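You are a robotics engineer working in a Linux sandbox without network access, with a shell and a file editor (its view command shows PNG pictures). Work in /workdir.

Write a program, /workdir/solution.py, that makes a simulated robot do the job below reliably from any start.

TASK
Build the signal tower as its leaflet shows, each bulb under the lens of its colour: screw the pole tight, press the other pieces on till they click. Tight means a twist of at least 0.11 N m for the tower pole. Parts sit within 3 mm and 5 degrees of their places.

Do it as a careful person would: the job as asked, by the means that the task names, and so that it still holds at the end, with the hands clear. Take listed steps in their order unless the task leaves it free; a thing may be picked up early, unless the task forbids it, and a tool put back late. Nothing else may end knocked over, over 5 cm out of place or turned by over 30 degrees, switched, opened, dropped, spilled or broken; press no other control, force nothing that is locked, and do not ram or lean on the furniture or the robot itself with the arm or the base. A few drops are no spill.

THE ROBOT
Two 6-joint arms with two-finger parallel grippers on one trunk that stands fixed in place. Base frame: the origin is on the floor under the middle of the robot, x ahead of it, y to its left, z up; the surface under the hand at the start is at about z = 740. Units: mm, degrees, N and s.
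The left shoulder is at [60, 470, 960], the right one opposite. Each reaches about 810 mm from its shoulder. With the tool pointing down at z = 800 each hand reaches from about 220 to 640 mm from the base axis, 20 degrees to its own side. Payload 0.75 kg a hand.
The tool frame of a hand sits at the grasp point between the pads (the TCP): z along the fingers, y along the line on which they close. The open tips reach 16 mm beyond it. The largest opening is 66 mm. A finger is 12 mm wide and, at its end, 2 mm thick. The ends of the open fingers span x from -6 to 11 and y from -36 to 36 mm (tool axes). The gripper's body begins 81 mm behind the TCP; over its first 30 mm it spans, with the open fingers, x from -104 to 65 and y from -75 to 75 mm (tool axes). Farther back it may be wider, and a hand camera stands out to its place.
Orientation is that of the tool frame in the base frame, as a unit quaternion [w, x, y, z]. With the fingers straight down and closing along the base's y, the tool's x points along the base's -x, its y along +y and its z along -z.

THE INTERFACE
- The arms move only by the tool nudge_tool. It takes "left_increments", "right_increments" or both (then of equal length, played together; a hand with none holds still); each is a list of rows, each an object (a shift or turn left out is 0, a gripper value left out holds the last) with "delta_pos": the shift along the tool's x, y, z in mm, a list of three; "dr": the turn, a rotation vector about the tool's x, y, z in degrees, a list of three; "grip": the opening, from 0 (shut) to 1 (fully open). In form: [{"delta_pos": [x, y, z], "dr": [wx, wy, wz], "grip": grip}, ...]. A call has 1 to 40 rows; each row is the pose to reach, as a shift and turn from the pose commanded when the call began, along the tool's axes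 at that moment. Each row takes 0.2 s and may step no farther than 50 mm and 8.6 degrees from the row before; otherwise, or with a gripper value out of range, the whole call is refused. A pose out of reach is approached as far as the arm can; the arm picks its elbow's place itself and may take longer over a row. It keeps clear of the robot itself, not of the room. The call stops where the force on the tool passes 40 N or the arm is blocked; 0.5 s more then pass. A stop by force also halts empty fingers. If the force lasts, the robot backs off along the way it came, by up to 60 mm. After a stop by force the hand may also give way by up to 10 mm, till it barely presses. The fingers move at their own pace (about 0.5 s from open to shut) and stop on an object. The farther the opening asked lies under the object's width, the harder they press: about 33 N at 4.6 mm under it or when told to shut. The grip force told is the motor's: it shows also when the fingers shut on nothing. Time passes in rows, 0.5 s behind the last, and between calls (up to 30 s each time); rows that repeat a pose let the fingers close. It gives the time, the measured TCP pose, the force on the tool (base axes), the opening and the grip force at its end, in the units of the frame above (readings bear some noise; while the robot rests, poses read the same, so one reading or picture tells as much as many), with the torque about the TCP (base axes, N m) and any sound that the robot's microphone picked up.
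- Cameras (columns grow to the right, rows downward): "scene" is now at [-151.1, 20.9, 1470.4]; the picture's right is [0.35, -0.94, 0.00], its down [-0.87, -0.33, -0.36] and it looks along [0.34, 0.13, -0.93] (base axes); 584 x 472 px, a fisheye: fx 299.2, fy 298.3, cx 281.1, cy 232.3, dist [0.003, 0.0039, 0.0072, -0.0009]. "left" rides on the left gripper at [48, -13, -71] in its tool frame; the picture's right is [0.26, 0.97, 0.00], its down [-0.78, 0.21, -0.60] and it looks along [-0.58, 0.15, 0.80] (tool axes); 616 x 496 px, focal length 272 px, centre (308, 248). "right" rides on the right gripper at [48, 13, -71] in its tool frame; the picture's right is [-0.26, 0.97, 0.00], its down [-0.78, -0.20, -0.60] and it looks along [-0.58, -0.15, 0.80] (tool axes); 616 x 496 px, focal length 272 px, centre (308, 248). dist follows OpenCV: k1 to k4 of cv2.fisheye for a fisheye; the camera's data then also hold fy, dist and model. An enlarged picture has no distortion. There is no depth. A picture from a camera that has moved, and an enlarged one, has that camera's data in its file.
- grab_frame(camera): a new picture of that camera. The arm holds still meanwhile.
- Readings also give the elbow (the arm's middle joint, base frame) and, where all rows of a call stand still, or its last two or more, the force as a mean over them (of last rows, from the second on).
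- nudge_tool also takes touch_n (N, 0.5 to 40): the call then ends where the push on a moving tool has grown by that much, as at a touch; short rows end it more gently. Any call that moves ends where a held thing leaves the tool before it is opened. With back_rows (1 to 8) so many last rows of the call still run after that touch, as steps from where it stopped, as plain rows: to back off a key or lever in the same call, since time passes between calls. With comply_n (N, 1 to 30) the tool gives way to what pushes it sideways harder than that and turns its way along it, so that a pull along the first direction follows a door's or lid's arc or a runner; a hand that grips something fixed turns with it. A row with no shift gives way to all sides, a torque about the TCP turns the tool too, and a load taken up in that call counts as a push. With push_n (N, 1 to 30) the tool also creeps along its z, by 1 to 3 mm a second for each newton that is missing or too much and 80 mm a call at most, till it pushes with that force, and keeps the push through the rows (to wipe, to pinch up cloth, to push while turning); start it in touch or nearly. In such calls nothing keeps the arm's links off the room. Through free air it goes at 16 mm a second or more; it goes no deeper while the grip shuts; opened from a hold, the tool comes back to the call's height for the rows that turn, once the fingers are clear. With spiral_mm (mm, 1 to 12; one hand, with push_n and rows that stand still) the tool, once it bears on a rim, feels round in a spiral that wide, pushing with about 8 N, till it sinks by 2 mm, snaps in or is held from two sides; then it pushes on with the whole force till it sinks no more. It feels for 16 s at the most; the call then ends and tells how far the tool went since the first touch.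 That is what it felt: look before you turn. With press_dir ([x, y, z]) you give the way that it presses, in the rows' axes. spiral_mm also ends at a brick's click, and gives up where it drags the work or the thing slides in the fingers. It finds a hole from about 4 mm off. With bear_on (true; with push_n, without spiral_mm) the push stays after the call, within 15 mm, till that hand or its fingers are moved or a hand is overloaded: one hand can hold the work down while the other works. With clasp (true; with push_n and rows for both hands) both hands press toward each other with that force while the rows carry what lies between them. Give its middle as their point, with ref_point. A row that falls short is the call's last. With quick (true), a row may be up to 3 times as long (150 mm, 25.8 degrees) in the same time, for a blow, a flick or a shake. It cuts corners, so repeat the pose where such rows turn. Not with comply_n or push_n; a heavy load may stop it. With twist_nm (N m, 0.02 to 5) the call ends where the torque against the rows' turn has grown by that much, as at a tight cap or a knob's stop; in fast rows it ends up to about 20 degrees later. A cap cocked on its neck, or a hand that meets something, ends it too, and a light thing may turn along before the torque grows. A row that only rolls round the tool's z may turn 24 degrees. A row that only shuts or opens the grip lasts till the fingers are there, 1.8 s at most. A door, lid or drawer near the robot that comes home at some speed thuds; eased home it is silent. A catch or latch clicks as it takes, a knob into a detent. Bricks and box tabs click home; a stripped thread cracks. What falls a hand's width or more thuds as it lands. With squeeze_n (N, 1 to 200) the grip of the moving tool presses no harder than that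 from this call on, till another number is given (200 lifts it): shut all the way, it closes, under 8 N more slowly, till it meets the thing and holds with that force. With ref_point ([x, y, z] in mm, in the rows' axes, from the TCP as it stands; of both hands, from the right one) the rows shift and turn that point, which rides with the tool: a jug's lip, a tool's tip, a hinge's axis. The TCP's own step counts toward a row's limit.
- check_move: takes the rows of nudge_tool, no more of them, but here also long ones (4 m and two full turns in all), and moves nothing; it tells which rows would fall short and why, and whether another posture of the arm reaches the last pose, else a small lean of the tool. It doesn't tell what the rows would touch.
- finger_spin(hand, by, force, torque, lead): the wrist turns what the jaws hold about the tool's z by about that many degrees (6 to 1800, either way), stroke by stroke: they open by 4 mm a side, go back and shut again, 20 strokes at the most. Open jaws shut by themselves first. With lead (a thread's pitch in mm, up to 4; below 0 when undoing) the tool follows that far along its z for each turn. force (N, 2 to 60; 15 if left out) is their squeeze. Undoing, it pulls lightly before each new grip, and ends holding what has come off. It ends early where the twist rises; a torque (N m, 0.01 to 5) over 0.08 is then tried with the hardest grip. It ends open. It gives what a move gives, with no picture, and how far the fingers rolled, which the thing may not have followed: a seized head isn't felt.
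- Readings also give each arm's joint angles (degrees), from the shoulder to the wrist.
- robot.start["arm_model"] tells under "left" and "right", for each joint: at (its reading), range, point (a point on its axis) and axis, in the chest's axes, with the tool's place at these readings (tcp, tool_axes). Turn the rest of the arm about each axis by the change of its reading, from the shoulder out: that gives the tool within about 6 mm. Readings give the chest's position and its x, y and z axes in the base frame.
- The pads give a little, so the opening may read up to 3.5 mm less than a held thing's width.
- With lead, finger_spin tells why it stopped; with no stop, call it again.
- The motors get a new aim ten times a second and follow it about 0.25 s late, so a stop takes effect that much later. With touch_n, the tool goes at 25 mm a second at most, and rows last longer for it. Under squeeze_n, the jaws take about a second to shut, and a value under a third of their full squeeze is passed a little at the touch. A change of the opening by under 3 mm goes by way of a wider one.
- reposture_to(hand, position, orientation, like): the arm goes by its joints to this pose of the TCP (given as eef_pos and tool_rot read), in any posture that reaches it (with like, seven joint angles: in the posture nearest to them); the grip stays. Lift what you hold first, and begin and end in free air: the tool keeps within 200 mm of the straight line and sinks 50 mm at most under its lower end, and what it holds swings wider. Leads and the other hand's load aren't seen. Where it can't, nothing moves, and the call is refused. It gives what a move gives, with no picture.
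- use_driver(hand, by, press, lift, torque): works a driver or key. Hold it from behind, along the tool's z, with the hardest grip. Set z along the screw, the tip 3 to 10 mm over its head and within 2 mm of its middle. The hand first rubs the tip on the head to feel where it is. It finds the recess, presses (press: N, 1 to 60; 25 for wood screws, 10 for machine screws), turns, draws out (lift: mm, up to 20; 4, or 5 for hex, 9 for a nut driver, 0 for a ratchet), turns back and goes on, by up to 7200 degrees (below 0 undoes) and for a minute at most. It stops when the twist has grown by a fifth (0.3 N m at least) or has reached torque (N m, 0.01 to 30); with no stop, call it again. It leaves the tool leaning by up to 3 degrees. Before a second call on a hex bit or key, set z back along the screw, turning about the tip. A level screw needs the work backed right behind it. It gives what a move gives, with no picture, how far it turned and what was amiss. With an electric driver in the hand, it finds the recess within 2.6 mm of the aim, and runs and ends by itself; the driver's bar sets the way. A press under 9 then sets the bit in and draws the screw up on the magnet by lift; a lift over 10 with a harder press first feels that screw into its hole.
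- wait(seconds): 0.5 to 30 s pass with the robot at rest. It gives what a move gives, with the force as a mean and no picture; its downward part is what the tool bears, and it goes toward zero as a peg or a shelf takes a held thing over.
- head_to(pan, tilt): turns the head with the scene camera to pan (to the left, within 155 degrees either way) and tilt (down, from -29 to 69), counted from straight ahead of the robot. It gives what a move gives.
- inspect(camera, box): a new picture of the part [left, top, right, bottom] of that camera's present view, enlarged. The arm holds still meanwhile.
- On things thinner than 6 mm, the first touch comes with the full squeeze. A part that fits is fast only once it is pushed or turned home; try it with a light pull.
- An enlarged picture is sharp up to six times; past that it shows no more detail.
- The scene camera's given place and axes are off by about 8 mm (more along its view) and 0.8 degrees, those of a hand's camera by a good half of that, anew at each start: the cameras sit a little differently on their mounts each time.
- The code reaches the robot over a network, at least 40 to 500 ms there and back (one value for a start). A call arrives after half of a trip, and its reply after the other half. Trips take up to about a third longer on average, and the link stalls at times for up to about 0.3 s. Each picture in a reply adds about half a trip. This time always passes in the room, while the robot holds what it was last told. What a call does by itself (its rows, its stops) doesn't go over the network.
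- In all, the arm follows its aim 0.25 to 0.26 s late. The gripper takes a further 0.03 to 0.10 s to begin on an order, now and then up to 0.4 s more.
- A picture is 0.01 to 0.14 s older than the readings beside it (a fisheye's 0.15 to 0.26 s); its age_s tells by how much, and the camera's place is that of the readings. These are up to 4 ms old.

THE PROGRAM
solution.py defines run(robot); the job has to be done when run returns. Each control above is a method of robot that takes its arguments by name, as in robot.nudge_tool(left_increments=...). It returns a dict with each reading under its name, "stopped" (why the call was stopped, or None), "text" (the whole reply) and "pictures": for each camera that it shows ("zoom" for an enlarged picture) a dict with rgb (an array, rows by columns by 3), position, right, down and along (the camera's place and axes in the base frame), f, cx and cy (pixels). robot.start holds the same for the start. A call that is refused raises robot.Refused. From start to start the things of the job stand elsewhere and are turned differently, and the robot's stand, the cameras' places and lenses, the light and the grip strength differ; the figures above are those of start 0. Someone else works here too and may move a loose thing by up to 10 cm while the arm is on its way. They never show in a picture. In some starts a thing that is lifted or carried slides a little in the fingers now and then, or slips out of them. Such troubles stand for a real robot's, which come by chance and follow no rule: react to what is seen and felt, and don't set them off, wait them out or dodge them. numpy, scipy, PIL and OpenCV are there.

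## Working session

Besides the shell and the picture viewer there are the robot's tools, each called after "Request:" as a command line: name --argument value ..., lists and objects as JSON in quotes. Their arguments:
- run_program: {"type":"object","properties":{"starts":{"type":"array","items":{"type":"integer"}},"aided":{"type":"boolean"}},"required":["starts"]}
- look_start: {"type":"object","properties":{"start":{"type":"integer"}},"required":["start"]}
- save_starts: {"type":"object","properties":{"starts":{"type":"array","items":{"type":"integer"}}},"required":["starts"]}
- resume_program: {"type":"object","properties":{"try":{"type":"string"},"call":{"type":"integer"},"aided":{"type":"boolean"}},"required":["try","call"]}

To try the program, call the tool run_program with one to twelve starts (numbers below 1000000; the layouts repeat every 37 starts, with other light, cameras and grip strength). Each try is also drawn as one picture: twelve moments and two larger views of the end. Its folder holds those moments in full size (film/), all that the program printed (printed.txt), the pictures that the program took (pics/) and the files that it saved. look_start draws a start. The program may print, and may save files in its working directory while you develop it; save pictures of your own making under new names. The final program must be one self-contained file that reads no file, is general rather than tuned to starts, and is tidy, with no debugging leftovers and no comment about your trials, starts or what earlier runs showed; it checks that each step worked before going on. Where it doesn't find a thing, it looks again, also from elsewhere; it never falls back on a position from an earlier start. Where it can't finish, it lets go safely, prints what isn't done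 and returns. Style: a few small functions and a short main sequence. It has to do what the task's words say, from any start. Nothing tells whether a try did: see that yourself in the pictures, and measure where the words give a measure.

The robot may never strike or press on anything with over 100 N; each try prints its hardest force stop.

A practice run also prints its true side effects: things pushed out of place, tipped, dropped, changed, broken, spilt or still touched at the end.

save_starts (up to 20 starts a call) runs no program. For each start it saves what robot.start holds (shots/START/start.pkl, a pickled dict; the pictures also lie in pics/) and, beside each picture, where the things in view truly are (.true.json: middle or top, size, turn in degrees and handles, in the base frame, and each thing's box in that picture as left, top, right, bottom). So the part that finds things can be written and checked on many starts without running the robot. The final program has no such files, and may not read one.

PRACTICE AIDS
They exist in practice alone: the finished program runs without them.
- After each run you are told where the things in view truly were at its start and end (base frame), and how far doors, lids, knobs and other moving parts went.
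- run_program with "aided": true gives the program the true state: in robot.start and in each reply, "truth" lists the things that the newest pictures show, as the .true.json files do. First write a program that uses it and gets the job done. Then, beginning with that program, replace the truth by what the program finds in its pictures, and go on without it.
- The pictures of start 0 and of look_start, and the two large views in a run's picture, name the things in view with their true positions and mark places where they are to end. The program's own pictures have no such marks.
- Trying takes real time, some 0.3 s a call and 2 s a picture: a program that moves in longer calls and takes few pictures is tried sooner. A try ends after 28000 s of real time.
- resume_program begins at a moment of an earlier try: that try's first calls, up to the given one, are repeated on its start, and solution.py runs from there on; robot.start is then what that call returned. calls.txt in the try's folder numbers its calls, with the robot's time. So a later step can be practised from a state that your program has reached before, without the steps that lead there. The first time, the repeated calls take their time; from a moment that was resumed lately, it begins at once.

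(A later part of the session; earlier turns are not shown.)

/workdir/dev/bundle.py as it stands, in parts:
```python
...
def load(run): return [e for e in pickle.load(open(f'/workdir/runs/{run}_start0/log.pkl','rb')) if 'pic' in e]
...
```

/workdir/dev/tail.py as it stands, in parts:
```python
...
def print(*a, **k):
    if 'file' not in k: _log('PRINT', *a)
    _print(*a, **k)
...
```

```bash
cd /workdir; cat dev/src/k_mount.py dev/src/z_main.py; echo ------; cat dev/tail.py; echo -----; cat dev/load.py; ls runs | tail -12
```

```text
# ---------------------------------------------------------------- putting a part on the tower

def sight_tower(bench, hand, lean, spread):
    """Finds the tower with the empty hand's camera, from above and a little in front."""
    tower, base = bench.tower, bench.place_of(PARTS[0])
    if hand.sighting:
        hand.error = hand.sighting[1]
    position = base + (tower.shape.height + 45) * UP - 35 * unit((base - hand.shoulder) * [1, 1, 0])
    bench.only(hand)
    travel(hand, (position, tool_axes(hand.heading(base), lean)), bench.posts(), grip=1)
    base = spot_upright(hand, tower, base, spread)
    hand.sighting, bench.watcher, bench.places['foot'] = (base, hand.error), hand, on_table(base)


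def sight_with_tower(bench, hand, base, part, pose, spread):
    """Fits a part near this pose and the tower under it in one picture. Gives the tower's base and the part's fit."""
    tower = tower_shape(PARTS.index(part))
    low = tower.height - 70 if tower.height > 140 else 0
    view = hand.look((pose[0] - 8 * UP, part.shape.radius + 12, part.shape.height + 16),
                     (base + (low - spread / 2) * UP, (28 if low else FOOT.radius) + spread, tower.height - low))
    fit = locate(view, part.shape, *pose, 8)
    view.covers.append(part.shape.cover(fit.base, fit.axis))
    under = locate(view, tower, base, UP, spread, 1.0)
    if min(fit.score, under.score) < GOOD_FIT:
        raise Trouble(f'the {part.name} and the tower are not seen as they should be')
    hand.note_held(fit.base, fit.axis)
    return hand.level_by(under)


def line_up(bench, hand, base, axes):
    """Steers the load till it is seen on the tower's axis, just over where the two meet. Gives the tower's base."""
    part = hand.load
    for spread, gap in [(14, 12), (5, 3)] + [(3, 3)] * 4:
        base = sight_with_tower(bench, hand, base, part, hand.held, spread)
        entry = base + (part.seat + part.entry + gap) * UP
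        if np.linalg.norm((entry - hand.held[0]) * [1, 1, 0.3]) < 0.7 and angle_between(hand.held[1], UP) < 1.3:
            break
        hand.settle(carrying(hand, entry, axes), 0.5 if gap < 5 else 1.5)
    return base


def press_home(hand, base):
    """Presses the load down, harder by steps, and tells whether it went home. Pole and collar only slip on."""
    part, loose = hand.load, hand.load.shape in (POLE, COLLAR)
    seated = raised(hand.aim, base[2] + part.seat + POLE_THREAD * (part.shape is POLE) - hand.held[0][2])
    hand.heard.clear()
    for force in (3, 7, 12, 18, 26, 34)[:4 if part.shape is BULB else 6]:
        hand.press(seated, force)
        entered = hand.held[0][2] < base[2] + part.seat + part.entry - 2.5
        if hand.heard[-1:] == ['snap'] or (part.shape is POLE and entered):
            return True
        if force >= 12 and not entered:
            return False
    return loose


def put_on(bench, hand, lean):
    """Carries the load over the tower and presses it home."""
    part, (base, hand.error) = hand.load, hand.sighting
    axes = tool_axes(hand.heading(base), lean)
    travel(hand, carrying(hand, base + (part.seat + safe_gap(part)) * UP, axes), bench.posts(part.name))
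    for _ in range(3):
        base = line_up(bench, hand, base, axes)
        rest = hand.aim
        if press_home(hand, base):
            hand.sighting = base, hand.error
            return hand.let_go()
        hand.play(straight(hand.aim, raised(rest, 25), 8, 2))
    raise Trouble(f'the {part.name} does not go on')


def seat_miss(bench, hand, part, height=0.0):
    """How far the part is seen off its place on the tower, by the hand that is open round it."""
    base = hand.sighting[0]
    base = sight_with_tower(bench, hand, base, part, (base + (part.seat + height) * UP, UP), 8)
    hand.sighting = base, hand.error
    return hand.held[0] - base - part.seat * UP


# ---------------------------------------------------------------- the pole and the collar round it

POLE_THREAD = 7.0  # how far the pole goes down on its thread
STROKE, SCREW_GRIP, TIGHT = 135, 26, 0.17


def roll_of(hand):
    return joints_for(hand.shoulder, *hand.aim)[5]


def screw_tight(bench, hand):
    """Turns the pole down stroke by stroke, till it stands on the hexagon and the fingers meet a firm twist."""
    pole = PARTS[2]
    miss = seat_miss(bench, hand, pole, POLE_THREAD)
    base = hand.sighting[0]
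    hand.settle(grasp_pose(pole, base + (pole.seat + miss[2]) * UP, tool_axes(hand.heading(base), 0)))
    rest, top = rolled(hand.aim, -roll_of(hand)), hand.read[0][2]
    for _ in range(12):
        hand.roll(-STROKE - roll_of(hand), 23)
        hand.grip(0, squeeze_n=SCREW_GRIP)
        level = raised(rest, hand.read[0][2] - top)
        hand.press(rolled(level, -STROKE), 10)
        firm = hand.roll(2 * STROKE, 15, twist_nm=0.14, may_stop=True)
        if firm:
            hand.press(rolled(level, roll_of(hand)), 10)
            hand.roll(22, 4)
        firm = hand.torque[2] > TIGHT
        hand.press(rolled(raised(rest, hand.read[0][2] - top), roll_of(hand)), 0)
        hand.grip(0.65)
        if firm:
            hand.grip(1)
            hand.roll(-roll_of(hand), 23)
            if seat_miss(bench, hand, pole)[2] < 1.5:
                return
    raise Trouble('the pole does not come tight')


def centre_collar(bench, hand):
    """The collar has play round the pole. Shutting the fingers on it, square to the tower, shoves it to the middle."""
    collar = PARTS[1]
    for _ in range(4):
        sight_tower(bench, hand, 0, 20)
        base = hand.sighting[0]
        view = hand.look((base, FOOT.radius + 6, 90))
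        view.covers.append(POLE.cover(base + PARTS[2].seat * UP))
        miss = (locate(view, COLLAR, base + collar.seat * UP, UP, 5, 0.5).base - base) * [1, 1, 0]
        if np.linalg.norm(miss) < 1.6:
            return
        offset = (np.degrees(np.arctan2(miss[1], miss[0])) - hand.heading(base)) % 180 - 90
        pose = grasp_pose(collar, base + collar.seat * UP, tool_axes(hand.heading(base) + offset, 0))
        travel(hand, raised(pose, 75), bench.posts())
        for gap in (25, 0):
            base = spot_upright(hand, bench.tower, base, 8)
            hand.settle(raised(grasp_pose(collar, base + collar.seat * UP, pose[1]), gap + 1))
        hand.grip(0, squeeze_n=12)
        hand.grip(1)
        hand.rise(60)


def mount(bench, part):
    plan = mounting_plan(bench, part, bench.place_of(part))
    if plan.cost > EASY and relay_plan(bench, part)[0] < plan.cost - 4:
        move_aside(bench, part)
        plan = mounting_plan(bench, part, bench.place_of(part))
    if plan.cost > 60:
        raise Trouble(f'no hand can bring the {part.name} to the tower')
    hand = plan.hand
    if bench.watcher is not hand:
        sight_tower(bench, hand, plan.lean, 30)
    pick(bench, hand, part, plan.axes)
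    put_on(bench, hand, plan.lean)
    if part.shape is POLE:
        screw_tight(bench, hand)
    miss = seat_miss(bench, hand, part)
    bench.built += 1
    hand.rise(70)
    if part.shape is POLE:
        centre_collar(bench, hand)


# ---------------------------------------------------------------- the job

def take_stock(bench):
    """Finds everything, and learns from a hand's look at the foot how far the head camera is off."""
    bench.survey()
    foot = bench.place_of(PARTS[0])
    sight_tower(bench, min(bench.hands, key=lambda hand: hand.radial(foot)), 24, 45)
    bench.shift_by(bench.places['foot'] - foot)


def recover(bench):
    """Empties the hands safely, lifts them clear and looks at everything anew."""
    for hand in bench.hands:
        if hand.load and hand.width > hand.load.width - 6:
            hand.rise(60, may_stop=True)
            put_back(bench, hand)
        elif hand.width < OPEN_WIDTH - 3:
            hand.let_go()
        hand.load = None
    bench.watcher = None
    bench.survey()


def attempt(bench, step, *arguments):
    for left in reversed(range(4)):
        try:
            return step(bench, *arguments)
        except (Trouble, bench.robot.Refused) as trouble:
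            print(f'Trouble: {trouble}')
            recover(bench)
            if not left:
                raise


def run(robot):
    bench = Bench(robot)
    try:
        for step in (take_stock, place_foot, clear_site):
            attempt(bench, step)
        for part in PARTS[1:]:
            attempt(bench, mount, part)
        print('The signal tower is built.')
    except (Trouble, robot.Refused):
        print('Not mounted:', ', '.join(part.name for part in bench.loose))
    bench.park()
------


# ======== dev harness
import time as _time, traceback as _tb, pickle as _pk
cv2.setNumThreads(1)
np.set_printoptions(suppress=True, precision=1, linewidth=250)
_F = open('log.txt', 'w', buffering=1); _S = dict(n=0, t=0, truth={}, k=0, hand=None, bench=None)
_TN = {'foot': 'tower foot', 'collar': 'foot collar', 'pole': 'tower pole', 'housing': 'terminal housing', 'buzzer': 'tower buzzer', 'cover': 'top cover'}
def _log(*a): print('#%d t%.0f c%.0f' % (_S['n'], _S['t'], _time.process_time()), *a, file=_F)
_print = print
def print(*a, **k):
    if 'file' not in k: _log('PRINT', *a)
    _print(*a, **k)
def _tr(name):
    t = _S['truth'].get(_TN.get(name, name))
    return '' if not t else '%s(%d %d %d t%d)' % (name, *t['centre'][:2], t['foot_top_z'][0], t['tilt'])
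class _Proxy:
    def __init__(s, r): s._r, s.start, s.Refused = r, r.start, r.Refused
    def __getattr__(s, name):
        def call(**kw):
            try: r = getattr(s._r, name)(**kw)
            except s.Refused as e: _log('REFUSED', name, e); raise
            _S['n'] += 1; _S['t'] = r.get('t', _S['t'])
            if r.get('pictures'): _S['truth'] = {t['name']: t for t in r.get('truth') or []}
            extra = [l[:200] for l in r['text'].split('\n') if l and not l.startswith(('t:', 'left_', 'right_', 'chest', 'head pan', 'left joints', 'right joints', 'stops so far'))]
            if name == 'nudge_tool' and (extra or r['stopped']): _log('   !!', r['stopped'], extra)
            if name == 'nudge_tool': _S['reply'] = r
            if name == 'inspect' and kw['camera'] != 'scene':
                h = _S['hand']; e0, a0 = camera_of(h.lens); p0 = np.array(s.start[h.side + '_eef_pos']); R0 = Rotation.from_quat(np.roll(s.start[h.side + '_tool_rot'], -1)).as_matrix()
                e, a = camera_of(r['pictures']['zoom']); d = e - h.read[0] - h.read[1] @ R0.T @ (e0 - p0); w = turn_vector(a @ (h.read[1] @ R0.T @ a0).T)
                if np.linalg.norm(d) > 0.5 or np.linalg.norm(w) > 0.3: _log('   DRIFT', d, w)
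            return r
        return call
_locate = locate
def locate(view, shape, base, axis, spread, tilt=3.0):
    fit = _locate(view, shape, base, axis, spread, tilt)
    if _S.get('quiet'): return fit
    name = [p.name.split()[-1] for p in PARTS if p.shape is shape][:1] or ['tower']
    _S['k'] += 1; who = _S.get('part')
    _log('   fit', name[0], 'sc %.2f' % fit.score, 'moved', fit.base + pivot_height(shape) * fit.axis - base - pivot_height(shape) * axis, 'tilt %.1f' % angle_between(fit.axis, axis), 'base', fit.base, _tr('foot' if name[0] in ('tower', 'foot') else who if who and who.endswith(name[0]) else name[0]))
    im = getattr(view, '_im', None)
    if im is None: im = view._im = (255 * (view.rgb[..., ::-1] / 255.) ** 0.65).astype(np.uint8)
    P = shape.outline(fit.base, fit.axis, view.eye, 1.5)[0]; P = P[view.uncovered(P)]
    for u, v in view.pixels(P):
        if abs(u) < 3000 and abs(v) < 3000: cv2.circle(im, (int(u * 16), int(v * 16)), 12, (0, 255, 255) if name[0] in ('tower', 'foot') else (255, 0, 255), -1, cv2.LINE_AA, 4)
    cv2.putText(im, '#%d %.2f' % (_S['n'], fit.score), (4, 40 if name[0] in ('tower', 'foot') else 20), 0, 0.6, (0, 0, 255), 2)
    cv2.imwrite('fit%04d.jpg' % _S['n'], im, [cv2.IMWRITE_JPEG_QUALITY, 85])
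    _VIEWS.append(dict(n=_S['n'], eye=view.eye, axes=view.axes, name=name[0], base=base, axis=axis, spread=spread, tilt=tilt, fit=tuple(fit), built=_S['bench'].built, pose=_S['hand'].pose, width=_S['hand'].width, part=who))
    return fit
_VIEWS = []
_find_parts = find_parts
def find_parts(view, maps, parts):
    _S['quiet'] = True
    try: found = _find_parts(view, maps, parts)
    finally: _S['quiet'] = False
    im = (255 * (view.rgb[..., ::-1] / 255.) ** 0.7).astype(np.uint8)
    for p in parts:
        if p.name in found:
            for u, v in view.pixels(p.shape.outline(found[p.name], UP, view.eye, 2)[0]): cv2.circle(im, (int(u), int(v)), 1, (255, 0, 255), -1)
    cv2.imwrite('find%04d.jpg' % _S['n'], im)
    _log('found', {k: v[:2].round() for k, v in found.items()}, 'missing', [p.name for p in parts if p.name not in found])
    return found
def _short(a):
    if isinstance(a, Part): return a.name
    if isinstance(a, Hand): return a.side
    if isinstance(a, Plan): return '%s lean %s cost %.1f' % (a.hand and a.hand.side, a.lean, a.cost)
    if isinstance(a, np.ndarray): return str(a) if a.ndim == 1 else 'R'
    if isinstance(a, (int, float, bool, str)) or a is None: return str(a)
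    return ''
def _wrap(name, after=False):
    f = globals()[name]
    def g(*a, **k):
        for x in a:
            if isinstance(x, Part) and name in ('close_on', 'mount'): _S['part'] = x.name
        if not after: _log(name.upper(), *map(_short, a))
        r = f(*a, **k)
        if after: _log(name.upper(), *map(_short, a), '->', _short(r), _tr(_S.get('part', '')), _tr('foot'))
        return r
    globals()[name] = g
for _n in 'mount move_aside drag_foot pick set_down sight_tower put_on screw_tight centre_collar recover put_back'.split(): _wrap(_n)
for _n in 'seat_miss press_home choose_site'.split(): _wrap(_n, True)
def _wrapm(name, text):
    f = getattr(Hand, name)
    def g(s, *a, **k):
        _S['hand'] = s; n = _S['n']; r = f(s, *a, **k)
        if text: _log('  ', name, s.side[0], text(s, a, _S['n'] - n))
        return r
    setattr(Hand, name, g)
_force = lambda s: 'F %s T %s' % (np.array(_S['reply'][s.side + '_wrist_force']), s.torque.round(2).tolist())
_wrapm('look', None)
_wrapm('settle', lambda s, a, n: 'n%d miss %s lag %s' % (n, a[0][0] - s.read[0], s.aim[0] - s.read[0]))
_wrapm('press', lambda s, a, n: '%sN read %s held %s %s' % (a[1], s.read[0], s.held[0], _force(s)))
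_wrapm('grip', lambda s, a, n: '%s w %.1f gf %s read %s' % (a[0], s.width, _S['reply'][s.side + '_grip_force'], s.read[0]))
_wrapm('roll', lambda s, a, n: '%.0f -> %.0f lag %.1f read %s %s' % (a[0], roll_of(s), roll_of(s) - joints_for(s.shoulder, *s.read)[5], s.read[0], _force(s)))
_wrapm('level_by', lambda s, a, n: 'E %s' % turn_vector(s.error))
_binit = Bench.__init__
def _bi(s, robot): _S['bench'] = s; _binit(s, robot)
Bench.__init__ = _bi
_run = run
def run(robot):
    try: _run(_Proxy(robot))
    except Exception: _log(_tb.format_exc()); _print('CRASH', _tb.format_exc().splitlines()[-1])
    finally: _pk.dump(_VIEWS, open('views.pkl', 'wb')); _log('END')
-----
import pickle,sys,glob,os,time
for f in sorted(glob.glob('/workdir/dev/src/*.py')): exec(compile(open(f).read(),f,'exec'))
sys.path.insert(0,'/workdir/dev'); from mont import mont
np.set_printoptions(suppress=True,precision=1,linewidth=220)
TN={'foot':'tower foot','collar':'foot collar','pole':'tower pole','housing':'terminal housing','buzzer':'tower buzzer','cover':'top cover'}
def truth_of(n):
    T=pickle.load(open(f'/workdir/shots/{n%37}/T.pkl','rb'))
    return {p.name:on_table(T[TN.get(p.name,p.name)]['centre']) for p in PARTS if TN.get(p.name,p.name) in T}
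def draw(view, items, scale=1, gamma=0.7):
    im = (255 * (view.rgb[..., ::-1] / 255.) ** gamma).astype(np.uint8)
    im = cv2.resize(im, None, fx=scale, fy=scale, interpolation=cv2.INTER_CUBIC)
    for P, col in items:
        for u, v in (view.pixels(P) + 0.5) * scale - 0.5:
            if abs(u) < 5000 and abs(v) < 5000: cv2.circle(im, (int(u * 16), int(v * 16)), 10, col, -1, cv2.LINE_AA, 4)
    return im
019_start7
019_start8
019_start9
020_start0
020_start2
020_start3
020_start5
021_start0
021_start2
022_start0
022_start2
023_start0
```

```bash
cd /workdir; grep -n "MOUNT\|PRESS_HOME\|SEAT_MISS\|!!\|PRINT\|press " runs/021_start0/log.txt | cut -c1-220 | head -150
```

```text
23:#23 t43 c10 MOUNT  collar
53:#44 t82 c15    press r 3N read [392.6 -20.2 776.7] held [392.1 -20.8 757.7] F [ 3.2  2.7 11. ] T [-0.14, 0.16, 0.04]
54:#45 t84 c15    press r 7N read [392.8 -20.1 776.7] held [392.3 -20.7 757.7] F [ 5.4  6.5 15.2] T [-0.29, 0.27, 0.12]
55:#46 t85 c15    press r 12N read [392.8 -20.2 776.7] held [392.3 -20.8 757.7] F [ 7.7  9.8 18.5] T [-0.36, 0.41, 0.13]
56:#47 t87 c15    press r 18N read [392.7 -20.3 776.7] held [392.2 -20.9 757.7] F [-2.3 -3.3 17.8] T [0.39, -0.39, -0.02]
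57:#48 t88 c15    press r 26N read [392.8 -20.3 776.6] held [392.3 -20.9 757.6] F [ 4.   4.7 29. ] T [-0.1, 0.14, 0.05]
58:#49 t90 c15    press r 34N read [392.8 -20.5 776.4] held [392.3 -21.2 757.4] F [ 4.8  7.  36.2] T [-0.23, 0.0, 0.02]
59:#49 t90 c15 PRESS_HOME right [393.3 -20.4 743.5] -> True collar(392 -12 766 t0) foot(392 -13 740 t0)
64:#52 t93 c16 SEAT_MISS  right collar -> [-1.9 -1.2  0.4] collar(390 -14 754 t0) foot(392 -13 740 t0)
65:#53 t96 c16 MOUNT  pole
101:#82 t146 c22    press r 3N read [390.9 -20.5 829.6] held [391.6 -20.2 778.3] F [-6.8 -9.8  6.9] T [-0.09, 0.05, 0.04]
102:#83 t148 c22    press r 7N read [391.9 -19.5 825.9] held [392.8 -19.1 774.6] F [-1.7 -3.2  9.2] T [0.23, -0.08, 0.02]
103:#83 t148 c23 PRESS_HOME right [391.4 -19.5 744.7] -> True pole(391 -13 779 t1) foot(392 -13 740 t0)
109:#86 t150 c24 SEAT_MISS  right pole 7.0 -> [0.7 0.3 7.3] pole(391 -14 771 t0) foot(391 -14 740 t0)
113:#93 t166 c24    press r 10N read [387.5 -20.1 823.2] held [387.6 -20.5 772. ] F [-1.7  0.5 10.7] T [0.16, -0.23, -0.03]
115:#95 t176 c24    press r 0N read [395.8 -31.4 820.3] held [396.1 -32.4 769.2] F [ 1.3 -5.8  6.3] T [-0.48, 0.18, 0.0]
119:#99 t184 c24    press r 10N read [391.5 -27.4 819.1] held [391.3 -28.6 768. ] F [-3.3 -7.  13.9] T [0.04, 0.03, -0.05]
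121:#101 t193 c24    press r 0N read [396.  -32.7 816.4] held [396.1 -33.8 765.3] F [-10.1 -21.7   6. ] T [-0.05, -0.15, 0.06]
125:#105 t201 c24    press r 10N read [391.9 -26.8 814.2] held [391.9 -27.9 763.1] F [ -9.8 -15.9  10.9] T [0.27, -0.32, -0.05]
127:#107 t210 c24    press r 0N read [395.  -30.4 812.1] held [394.9 -31.3 761. ] F [-11.1 -20.3   2.8] T [-0.26, -0.06, 0.07]
131:#111 t218 c24    press r 10N read [390.7 -25.1 810.2] held [390.7 -26.  759.1] F [ 6.1  4.3 18.1] T [-0.28, 0.19, -0.02]
133:#113 t226 c24    press r 0N read [394.9 -30.2 808.5] held [395.  -31.  757.4] F [ -7.7 -16.5   5.4] T [0.14, -0.15, -0.02]
137:#117 t234 c24    press r 10N read [390.5 -24.8 807.2] held [390.3 -25.8 756.1] F [-10.2 -14.8  12.3] T [0.36, -0.29, 0.01]
139:#119 t240 c24    press r 0N read [394.3 -31.  804.7] held [394.3 -32.  753.6] F [ -7.4 -15.    6.4] T [-0.03, -0.23, -0.02]
143:#123 t248 c24    press r 10N read [390.6 -24.5 803. ] held [390.6 -25.3 751.9] F [ -7.1 -11.4   9.2] T [0.35, -0.33, -0.09]
144:#124 t253 c24    !! stopped in row 11 (right hand): the torque grew by the amount asked; the commanded pose is now the measured one ['stopped in row 11 (right hand): the torque grew by the amount asked; the commanded
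146:#125 t255 c24    press r 10N read [396.4 -25.6 801.8] held [396.5 -25.4 750.6] F [8.8 6.5 7.6] T [0.05, -0.25, -0.09]
148:#127 t258 c24    press r 0N read [394.4 -27.  800.9] held [394.3 -27.1 749.7] F [ 2.  -1.4  2.3] T [-0.26, 0.16, 0.1]
152:#131 t266 c24    press r 10N read [391.  -24.1 801.1] held [391.  -24.9 750. ] F [ -8.1 -13.4   8.4] T [0.36, -0.3, -0.05]
153:#132 t267 c24    !! stopped in row 2 (right hand): the torque grew by the amount asked; the commanded pose is now the measured one ['stopped in row 2 (right hand): the torque grew by the amount asked; the commanded p
155:#133 t269 c24    press r 10N read [390.1 -24.  800.5] held [390.1 -24.7 749.4] F [ 7.3  8.5 12.8] T [-0.24, 0.11, -0.14]
157:#135 t272 c24    press r 0N read [388.5 -22.  800.2] held [388.3 -22.6 749.1] F [-4.7 -6.   0.6] T [0.05, 0.12, 0.21]
165:#139 t277 c25 SEAT_MISS  right pole -> [0.9 0.2 0.4] pole(393 -18 764 t0) foot(393 -18 740 t0)
170:#140 t277 c26 SEAT_MISS  right pole -> [0.9 0.2 0.4] pole(393 -18 764 t0) foot(393 -18 740 t0)
208:#175 t337 c32 MOUNT  housing
253:#218 t425 c40    !! None ['heard: snap']
254:#218 t425 c40    press l 3N read [392.7 -18.9 845.4] held [392.  -18.  813.2] F [-7.5 11.6  5. ] T [-0.32, -0.4, 0.05]
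255:#218 t425 c40 PRESS_HOME left [392.1 -17.8 739.5] -> True housing(393 -18 830 t0) foot(393 -18 740 t0)
260:#221 t428 c41 SEAT_MISS  left housing -> [-0.8  1.5  0.3] housing(393 -18 814 t0) foot(393 -18 740 t0)
261:#222 t431 c41 MOUNT  green bulb
306:#265 t520 c50    !! None ['heard: snap']
307:#265 t520 c50    press r 3N read [394.5 -24.6 881.5] held [394.1 -25.4 859.5] F [ 2.9  4.1 12.1] T [-0.36, 0.19, 0.02]
308:#265 t520 c50 PRESS_HOME right [393.9 -25.4 743.6] -> True green bulb(393 -19 868 t0) foot(393 -18 740 t0)
314:#268 t522 c51 SEAT_MISS  right green bulb -> [ 0.  -0.   0.5] green bulb(393 -18 856 t0) foot(393 -18 740 t0)
315:#269 t525 c51 MOUNT  green lens
360:#314 t618 c62    !! None ['heard: snap']
361:#314 t618 c62    press l 3N read [393.  -18.5 884.9] held [392.1 -17.1 849.3] F [ 2.4 -4.1  9.3] T [0.26, 0.25, -0.01]
362:#314 t618 c62 PRESS_HOME left [392.  -17.  739.5] -> True green lens(392 -17 860 t0) foot(393 -18 740 t0)
367:#317 t622 c63 SEAT_MISS  left green lens -> [ 0.  -0.  -0.1] green lens(393 -18 850 t0) foot(393 -18 740 t0)
368:#318 t624 c63 MOUNT  amber bulb
395:#340 t665 c68    !! None ['heard: snap']
396:#340 t665 c68    press l 3N read [392.5 -17.2 919.8] held [392.4 -17.4 896.4] F [  7.6 -12.7  15.7] T [0.22, 0.16, -0.01]
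397:#340 t665 c68 PRESS_HOME left [392.4 -17.4 739.5] -> True amber bulb(393 -18 906 t2) foot(393 -18 740 t0)
402:#343 t668 c69 SEAT_MISS  left amber bulb -> [-0.4  0.4  1.3] amber bulb(393 -18 896 t0) foot(393 -18 740 t0)
403:#344 t670 c69 MOUNT  amber lens
440:#375 t735 c78    press r 3N read [393.4 -26.1 926. ] held [393.1 -26.5 894. ] F [-0.5 -0.3  7.1] T [-0.22, 0.12, 0.03]
441:#376 t736 c78    !! None ['heard: snap, pop']
442:#376 t736 c78    press r 7N read [393.3 -26.  924.6] held [393.  -26.4 892.6] F [ 3.8  5.3 13.8] T [0.07, -0.01, 0.06]
443:#377 t737 c78    press r 12N read [392.8 -26.5 924.4] held [392.5 -27.  892.4] F [ 4.8  5.6 19.2] T [-0.05, -0.17, 0.05]
444:#378 t739 c78    press r 18N read [391.7 -28.2 923.8] held [391.2 -29.  891.8] F [-0.9  0.2 21.1] T [0.06, -0.38, 0.06]
445:#379 t740 c78    press r 26N read [391.1 -29.5 923.3] held [390.4 -30.5 891.3] F [-2.  -1.6 25.6] T [0.15, -0.44, 0.01]
446:#380 t743 c78    !! None ['heard: pop']
447:#380 t743 c78    press r 34N read [387.8 -33.5 909.3] held [386.4 -35.6 877.4] F [-6.9 -8.3 23.9] T [0.28, -0.45, 0.05]
448:#380 t743 c78 PRESS_HOME right [393.8 -26.  743.5] -> False amber lens(392 -18 899 t0) foot(393 -18 740 t0)
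449:#381 t746 c78    !! None ['heard: snap']
453:#382 t746 c79 PRINT Trouble: the amber lens and the tower are not seen as they should be
459:#385 t752 c80 PRINT Not mounted: amber lens, red bulb, red lens, buzzer, cover
```

```bash
cd /workdir; ls runs/021_start0 | head -30; ls runs/021_start0/film; cat start0/pics/000_scene.true.json 2>/dev/null | head -c 1500; ls shots/0 shots/0/pics
```

```text
calls.txt
film
film.png
find0006.jpg
fit0008.jpg
fit0010.jpg
fit0012.jpg
fit0014.jpg
fit0023.jpg
fit0025.jpg
fit0028.jpg
fit0030.jpg
fit0034.jpg
fit0036.jpg
fit0038.jpg
fit0043.jpg
fit0052.jpg
fit0055.jpg
fit0057.jpg
fit0059.jpg
fit0063.jpg
fit0065.jpg
fit0069.jpg
fit0074.jpg
fit0079.jpg
fit0081.jpg
fit0086.jpg
fit0139.jpg
fit0140.jpg
fit0143.jpg
00_0s.png
01_43s.png
02_66s.png
03_104s.png
04_131s.png
05_184s.png
06_239s.png
07_334s.png
08_416s.png
09_576s.png
10_676s.png
11_758s.png
shots/0:
T.pkl
pics
start.pkl

shots/0/pics:
000_left.json
000_left.png
000_left.true.json
000_right.json
000_right.png
000_right.true.json
000_scene.json
000_scene.png
000_scene.true.json
```

```bash
cd /workdir; cat runs/021_start0/log.txt | sed -n 208,320p | cut -c1-170; cat shots/0/pics/000_left.json; python - <<'E'
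import pickle
T=pickle.load(open('shots/0/T.pkl','rb'))
for k in list(T)[:3]: print(k,T[k])
E
```

```text
#175 t337 c32 MOUNT  housing
#175 t337 c32 SIGHT_TOWER  left 16 30
#178 t349 c32    DRIFT [ 0.   0.5 -0.9] [ 0.   0.1 -0.1]
#178 t349 c33    fit tower sc 0.69 moved [-0.2  6.7 -2.2] tilt 1.1 base [393.6 -15.7 737.8] foot(393 -18 740 t0)
#178 t349 c33    level_by l E [-1.1  0.3  0. ]
#178 t349 c33 PICK  left housing R
#180 t353 c33    DRIFT [ 0.3  0.1 -0.4] [-0.1  0.  -0.1]
#180 t353 c34    fit housing sc 0.55 moved [-8.4  6.9 -0.9] tilt 0.2 base [475.4  73.9 739.1] housing(476 74 740 t0)
#180 t353 c34    level_by l E [-1.2  0.5  0. ]
#181 t356 c34    settle l n1 miss [-1.1  0.3  1.9] lag [-0.1  0.9 -6.3]
#182 t356 c34    fit housing sc 0.58 moved [0.  0.1 0.5] tilt 0.2 base [475.   73.6 739.6] housing(476 74 740 t0)
#182 t356 c34    level_by l E [-1.   0.4  0. ]
#183 t358 c34    settle l n1 miss [-1.1  0.5 -1.6] lag [-1.4  1.7 -8.1]
#184 t358 c35    fit housing sc 0.61 moved [-0.2 -0.1 -0. ] tilt 0.3 base [474.8  73.8 739.5] housing(476 74 740 t0)
#184 t358 c35    level_by l E [-0.9  0.2  0. ]
#185 t362 c35    settle l n1 miss [-0.5 -0.4  0.2] lag [-2.   1.4 -7.8]
#186 t363 c35    grip l 0 w 49.0 gf 32.9 read [476.1  73.6 767.3]
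#188 t364 c35    fit housing sc 0.62 moved [0.4 0.6 0.3] tilt 0.2 base [467.4  82.1 754.8] housing(470 81 754 t3)
#188 t364 c35 PUT_ON  left 16
#190 t367 c35    DRIFT [ 0.   0.1 -0.8] [-0. -0.  0.]
#190 t367 c36    fit housing sc 0.65 moved [ 0.2 -0.2 -4.4] tilt 1.3 base [395.1 -16.8 850.1] housing(395 -16 849 t2)
#190 t367 c37    fit tower sc 0.71 moved [-0.8  0.1  2.1] tilt 0.4 base [392.  -18.  740.2] foot(393 -18 740 t0)
#190 t367 c37    level_by l E [-1.3  0.1 -0. ]
#192 t373 c37    settle l n2 miss [ 1.2 -0.1  1. ] lag [ 0.4  0.1 -5. ]
#193 t373 c37    fit housing sc 0.63 moved [-0.  0.  0.] tilt 0.0 base [391.2 -18.5 839.3] housing(392 -19 840 t1)
#193 t373 c37    fit tower sc 0.67 moved [-0.2  0.7 -0.5] tilt 0.1 base [392.3 -17.9 739.7] foot(393 -18 740 t0)
#193 t373 c37    level_by l E [-1.4  0.1 -0. ]
#197 t383 c37    settle l n4 miss [-1.3 -1.2  1.6] lag [-1.  -0.3 -4.6]
#198 t383 c38    fit housing sc 0.63 moved [-0.  0.  0.] tilt 0.0 base [393.8 -16.6 829.1] housing(394 -17 829 t1)
#198 t383 c38    fit tower sc 0.65 moved [ 0.4 -0.3  0.1] tilt 0.2 base [392.8 -18.4 739.8] foot(393 -18 740 t0)
#198 t383 c38    level_by l E [-1.4  0.3  0. ]
#202 t393 c38    settle l n4 miss [-0.  -0.6  1.1] lag [ 0.4  0.1 -3.4]
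#203 t393 c38    DRIFT [-0.1  0.9 -1.6] [ 0.4  0.3 -0.1]
#203 t393 c39    fit housing sc 0.63 moved [ 0.  0. -0.] tilt 0.0 base [392.5 -17.6 829.7] housing(392 -17 828 t1)
#203 t393 c39    fit tower sc 0.63 moved [ 0.3 -0.5 -0.4] tilt 0.1 base [392.8 -18.9 739.5] foot(393 -18 740 t0)
#203 t393 c39    level_by l E [-1.3  0.3  0. ]
#207 t403 c39    settle l n4 miss [ 2.6  0.9 -1.9] lag [ 1.   1.4 -6.2]
#208 t403 c39    fit housing sc 0.60 moved [ 0. -0.  0.] tilt 0.0 base [390.1 -19.7 832.4] housing(391 -20 833 t0)
#208 t403 c40    fit tower sc 0.68 moved [-1.   0.8  0.1] tilt 0.1 base [391.7 -17.9 739.5] foot(393 -18 740 t0)
#208 t403 c40    level_by l E [-1.3  0.2 -0. ]
#212 t413 c40    settle l n4 miss [-0.2 -0.7  1.2] lag [-0.   0.3 -4.5]
#213 t413 c40    fit housing sc 0.62 moved [ 0.  0. -0.] tilt 0.0 base [392.1 -17.2 829.3] housing(393 -18 830 t0)
#213 t413 c40    fit tower sc 0.64 moved [0.3 0.  0. ] tilt 0.1 base [392.2 -17.9 739.5] foot(393 -18 740 t0)
#213 t413 c40    level_by l E [-1.2  0.3  0. ]
#217 t423 c40    settle l n4 miss [-0.3  1.  -1.2] lag [-0.7  0.2 -5.2]
#218 t425 c40    !! None ['heard: snap']
#218 t425 c40    press l 3N read [392.7 -18.9 845.4] held [392.  -18.  813.2] F [-7.5 11.6  5. ] T [-0.32, -0.4, 0.05]
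#218 t425 c40 PRESS_HOME left [392.1 -17.8 739.5] -> True housing(393 -18 830 t0) foot(393 -18 740 t0)
#220 t428 c40    grip l 1.0 w 65.4 gf 0.0 read [392.5 -18.5 845.4]
#221 t428 c41    fit housing sc 0.66 moved [-0.2  0.5 -0.3] tilt 0.3 base [391.9 -17.4 813.2] housing(393 -18 814 t0)
#221 t428 c41    fit tower sc 0.64 moved [ 0.6 -0.8 -0.6] tilt 0.7 base [392.4 -18.1 739. ] foot(393 -18 740 t0)
#221 t428 c41    level_by l E [-1.9 -0.  -0. ]
#221 t428 c41 SEAT_MISS  left housing -> [-0.8  1.5  0.3] housing(393 -18 814 t0) foot(393 -18 740 t0)
#222 t431 c41 MOUNT  green bulb
#222 t431 c41 SIGHT_TOWER  right 12 30
#225 t442 c41    DRIFT [-0.1  0.4 -0.5] [ 0.1  0.2 -0. ]
#225 t442 c43    fit tower sc 0.65 moved [ 2.3 -6.8  3.2] tilt 1.4 base [397.4 -24.9 743.3] foot(393 -18 740 t0)
#225 t442 c43    level_by r E [-2.2 -3.7  0.1]
#225 t442 c43 PICK  right green bulb R
#227 t447 c43    DRIFT [-0.1  0.4 -0.8] [0. 0. 0.]
#227 t447 c43    fit bulb sc 0.60 moved [-0.3  0.8  0.3] tilt 2.0 base [ 310.4 -207.1  740.4] green bulb(308 -198 740 t0)
#227 t447 c43    level_by r E [-2.2 -1.7  0.1]
#228 t450 c43    settle r n1 miss [-0.5 -1.1  0.6] lag [-7.3 -1.5 -8.2]
#229 t450 c44    fit bulb sc 0.56 moved [ 3.5 -1.4  0.1] tilt 0.5 base [ 310.1 -208.6  740.7] green bulb(308 -198 740 t0)
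#229 t450 c44    level_by r E [-1.8 -1.6  0.1]
#230 t452 c44    settle r n1 miss [ 0.4 -1.6 -0.5] lag [-7.4 -3.2 -8.6]
#231 t452 c45    fit bulb sc 0.57 moved [ 1.3 -0.1  0.1] tilt 0.6 base [ 311.3 -208.4  740.8] green bulb(308 -198 740 t0)
#231 t452 c45    level_by r E [-1.1 -1.5  0.1]
#232 t455 c45    settle r n1 miss [-0.5  0.5  0.3] lag [-8.1 -2.8 -8.3]
#233 t457 c45    grip r 0 w 16.6 gf 32.6 read [ 312.2 -208.4  762.9]
#235 t458 c45    DRIFT [ 0.1 -0.2  0.7] [ 0.1  0.1 -0. ]
#235 t458 c45    fit bulb sc 0.57 moved [-0.2 -0.5  2.4] tilt 0.7 base [ 304.2 -216.1  774. ] green bulb(304 -206 772 t2)
#235 t458 c45 PUT_ON  right 12
#237 t462 c46    fit bulb sc 0.60 moved [ 0.2 -0.  -0.5] tilt 1.0 base [395.5 -26.7 902.2] green bulb(395 -18 898 t1)
#237 t462 c46    fit tower sc 0.60 moved [ 0.4 -1.4 -0.2] tilt 0.4 base [392.8 -27.1 742.5] foot(393 -18 740 t0)
#237 t462 c46    level_by r E [-2.  -4.1  0.1]
#239 t468 c46    settle r n2 miss [0.7 0.1 1.7] lag [-0.9 -0.8 -8.8]
#240 t468 c47    fit bulb sc 0.60 moved [ 0.1  0.1 -0.2] tilt 0.1 base [393.3 -26.4 877.5] green bulb(393 -18 873 t2)
#240 t468 c47    fit tower sc 0.61 moved [ 0.1  1.  -0.4] tilt 0.2 base [393.7 -25.6 742. ] foot(393 -18 740 t0)
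#240 t468 c47    level_by r E [-1.8 -4.2  0.1]
#244 t478 c47    settle r n4 miss [-0.1 -0.3 -2.4] lag [ -2.1  -0.4 -11.4]
#245 t478 c47    fit bulb sc 0.60 moved [ 0.4  0.3 -0.5] tilt 1.2 base [394.5 -24.7 872. ] green bulb(394 -17 868 t2)
#245 t478 c48    fit tower sc 0.60 moved [ 0.1 -0.1  0.1] tilt 0.0 base [394.2 -25.3 742.1] foot(393 -18 740 t0)
#245 t478 c48    level_by r E [-1.8 -4.3  0.1]
#249 t488 c48    settle r n4 miss [-0.7  0.2  0.2] lag [ -2.3  -0.7 -10.9]
#250 t488 c48    DRIFT [-0.1  0.6  0.2] [0.  0.1 0. ]
#250 t488 c48    fit bulb sc 0.58 moved [-0.1 -0.   0.1] tilt 0.1 base [394.9 -25.4 870. ] green bulb(393 -17 866 t0)
#250 t488 c49    fit tower sc 0.67 moved [ 0.  -0.7  1.7] tilt 0.4 base [394.8 -26.4 743.8] foot(393 -18 740 t0)
#250 t488 c49    level_by r E [-1.5 -4.   0.1]
#254 t498 c49    settle r n4 miss [0.4 0.7 1.1] lag [-0.7 -0.4 -9.1]
#255 t498 c49    fit bulb sc 0.57 moved [ 0.3  0.1 -0.4] tilt 0.5 base [393.7 -26.2 870.4] green bulb(392 -18 867 t0)
#255 t498 c49    fit tower sc 0.68 moved [-0.3  0.1 -0.2] tilt 0.2 base [393.5 -25.7 743.6] foot(393 -18 740 t0)
#255 t498 c49    level_by r E [-1.4 -4.1  0.1]
#259 t508 c49    settle r n4 miss [-1.2  1.5  0.1] lag [ -3.    0.3 -10.7]
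#260 t508 c50    fit bulb sc 0.58 moved [-0.1 -0.1  0.2] tilt 0.1 base [394.8 -26.9 871.7] green bulb(393 -19 868 t0)
#260 t508 c50    fit tower sc 0.67 moved [0.2 0.  0. ] tilt 0.1 base [394.2 -25.4 743.6] foot(393 -18 740 t0)
#260 t508 c50    level_by r E [-1.4 -4.   0.1]
#264 t518 c50    settle r n4 miss [-1.   0.1 -0.7] lag [ -2.2  -1.  -11.8]
#265 t520 c50    !! None ['heard: snap']
#265 t520 c50    press r 3N read [394.5 -24.6 881.5] held [394.1 -25.4 859.5] F [ 2.9  4.1 12.1] T [-0.36, 0.19, 0.02]
#265 t520 c50 PRESS_HOME right [393.9 -25.4 743.6] -> True green bulb(393 -19 868 t0) foot(393 -18 740 t0)
#267 t522 c50    grip r 1.0 w 65.7 gf 0.1 read [394.3 -26.1 881.7]
#268 t522 c50    DRIFT [-0.3  0.2  0.5] [ 0.1  0.2 -0. ]
#268 t522 c51    fit bulb sc 0.70 moved [-0.1 -0.4  0.4] tilt 1.4 base [394.1 -25.6 860. ] green bulb(393 -18 856 t0)
#268 t522 c51    fit tower sc 0.66 moved [ 0.2 -0.2 -0.1] tilt 0.1 base [394.2 -25.6 743.6] foot(393 -18 740 t0)
#268 t522 c51    level_by r E [-1.4 -3.9  0.1]
#268 t522 c51 SEAT_MISS  right green bulb -> [ 0.  -0.   0.5] green bulb(393 -18 856 t0) foot(393 -18 740 t0)
#269 t525 c51 MOUNT  green lens
#269 t525 c51 SIGHT_TOWER  left 16 30
#272 t536 c51    DRIFT [ 0.5 -0.4 -0.8] [-0.   0.1 -0. ]
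#272 t536 c53    fit tower sc 0.64 moved [ 0.6  7.2 -0.4] tilt 1.2 base [394.8 -20.1 739.7] foot(393 -18 740 t0)
#272 t536 c53    level_by l E [-0.8  0.7  0. ]
#272 t536 c53 PICK  left green lens R
{"position": [339.7, 144.2, 1024.6], "right": [-0.2536, 0.9672, 0.0099], "down": [0.7815, 0.1989, 0.5913], "along": [0.57, 0.1576, -0.8064], "f": 272.4, "cx": 308.0, "cy": 248.0, "age_s": 0.12}foot collar {'name': 'foot collar', 'centre': [464.0, -174.0, 747.0], 'size': [56.0, 56.0, 15.0], 'yaw': -175.0, 'tilt': 0, 'foot_top_z': [740.0, 755.0]}
tower pole {'name': 'tower pole', 'centre': [478.0, -255.0, 772.0], 'size': [25.0, 25.0, 64.0], 'yaw': 47.0, 'tilt': 0, 'foot_top_z': [740.0, 804.0]}
terminal housing {'name': 'terminal housing', 'centre': [476.0, 74.0, 765.0], 'size': [50.0, 50.0, 51.0], 'yaw': -47.0, 'tilt': 0, 'foot_top_z': [740.0, 791.0], 'box': [190, 165, 238, 221]}
```

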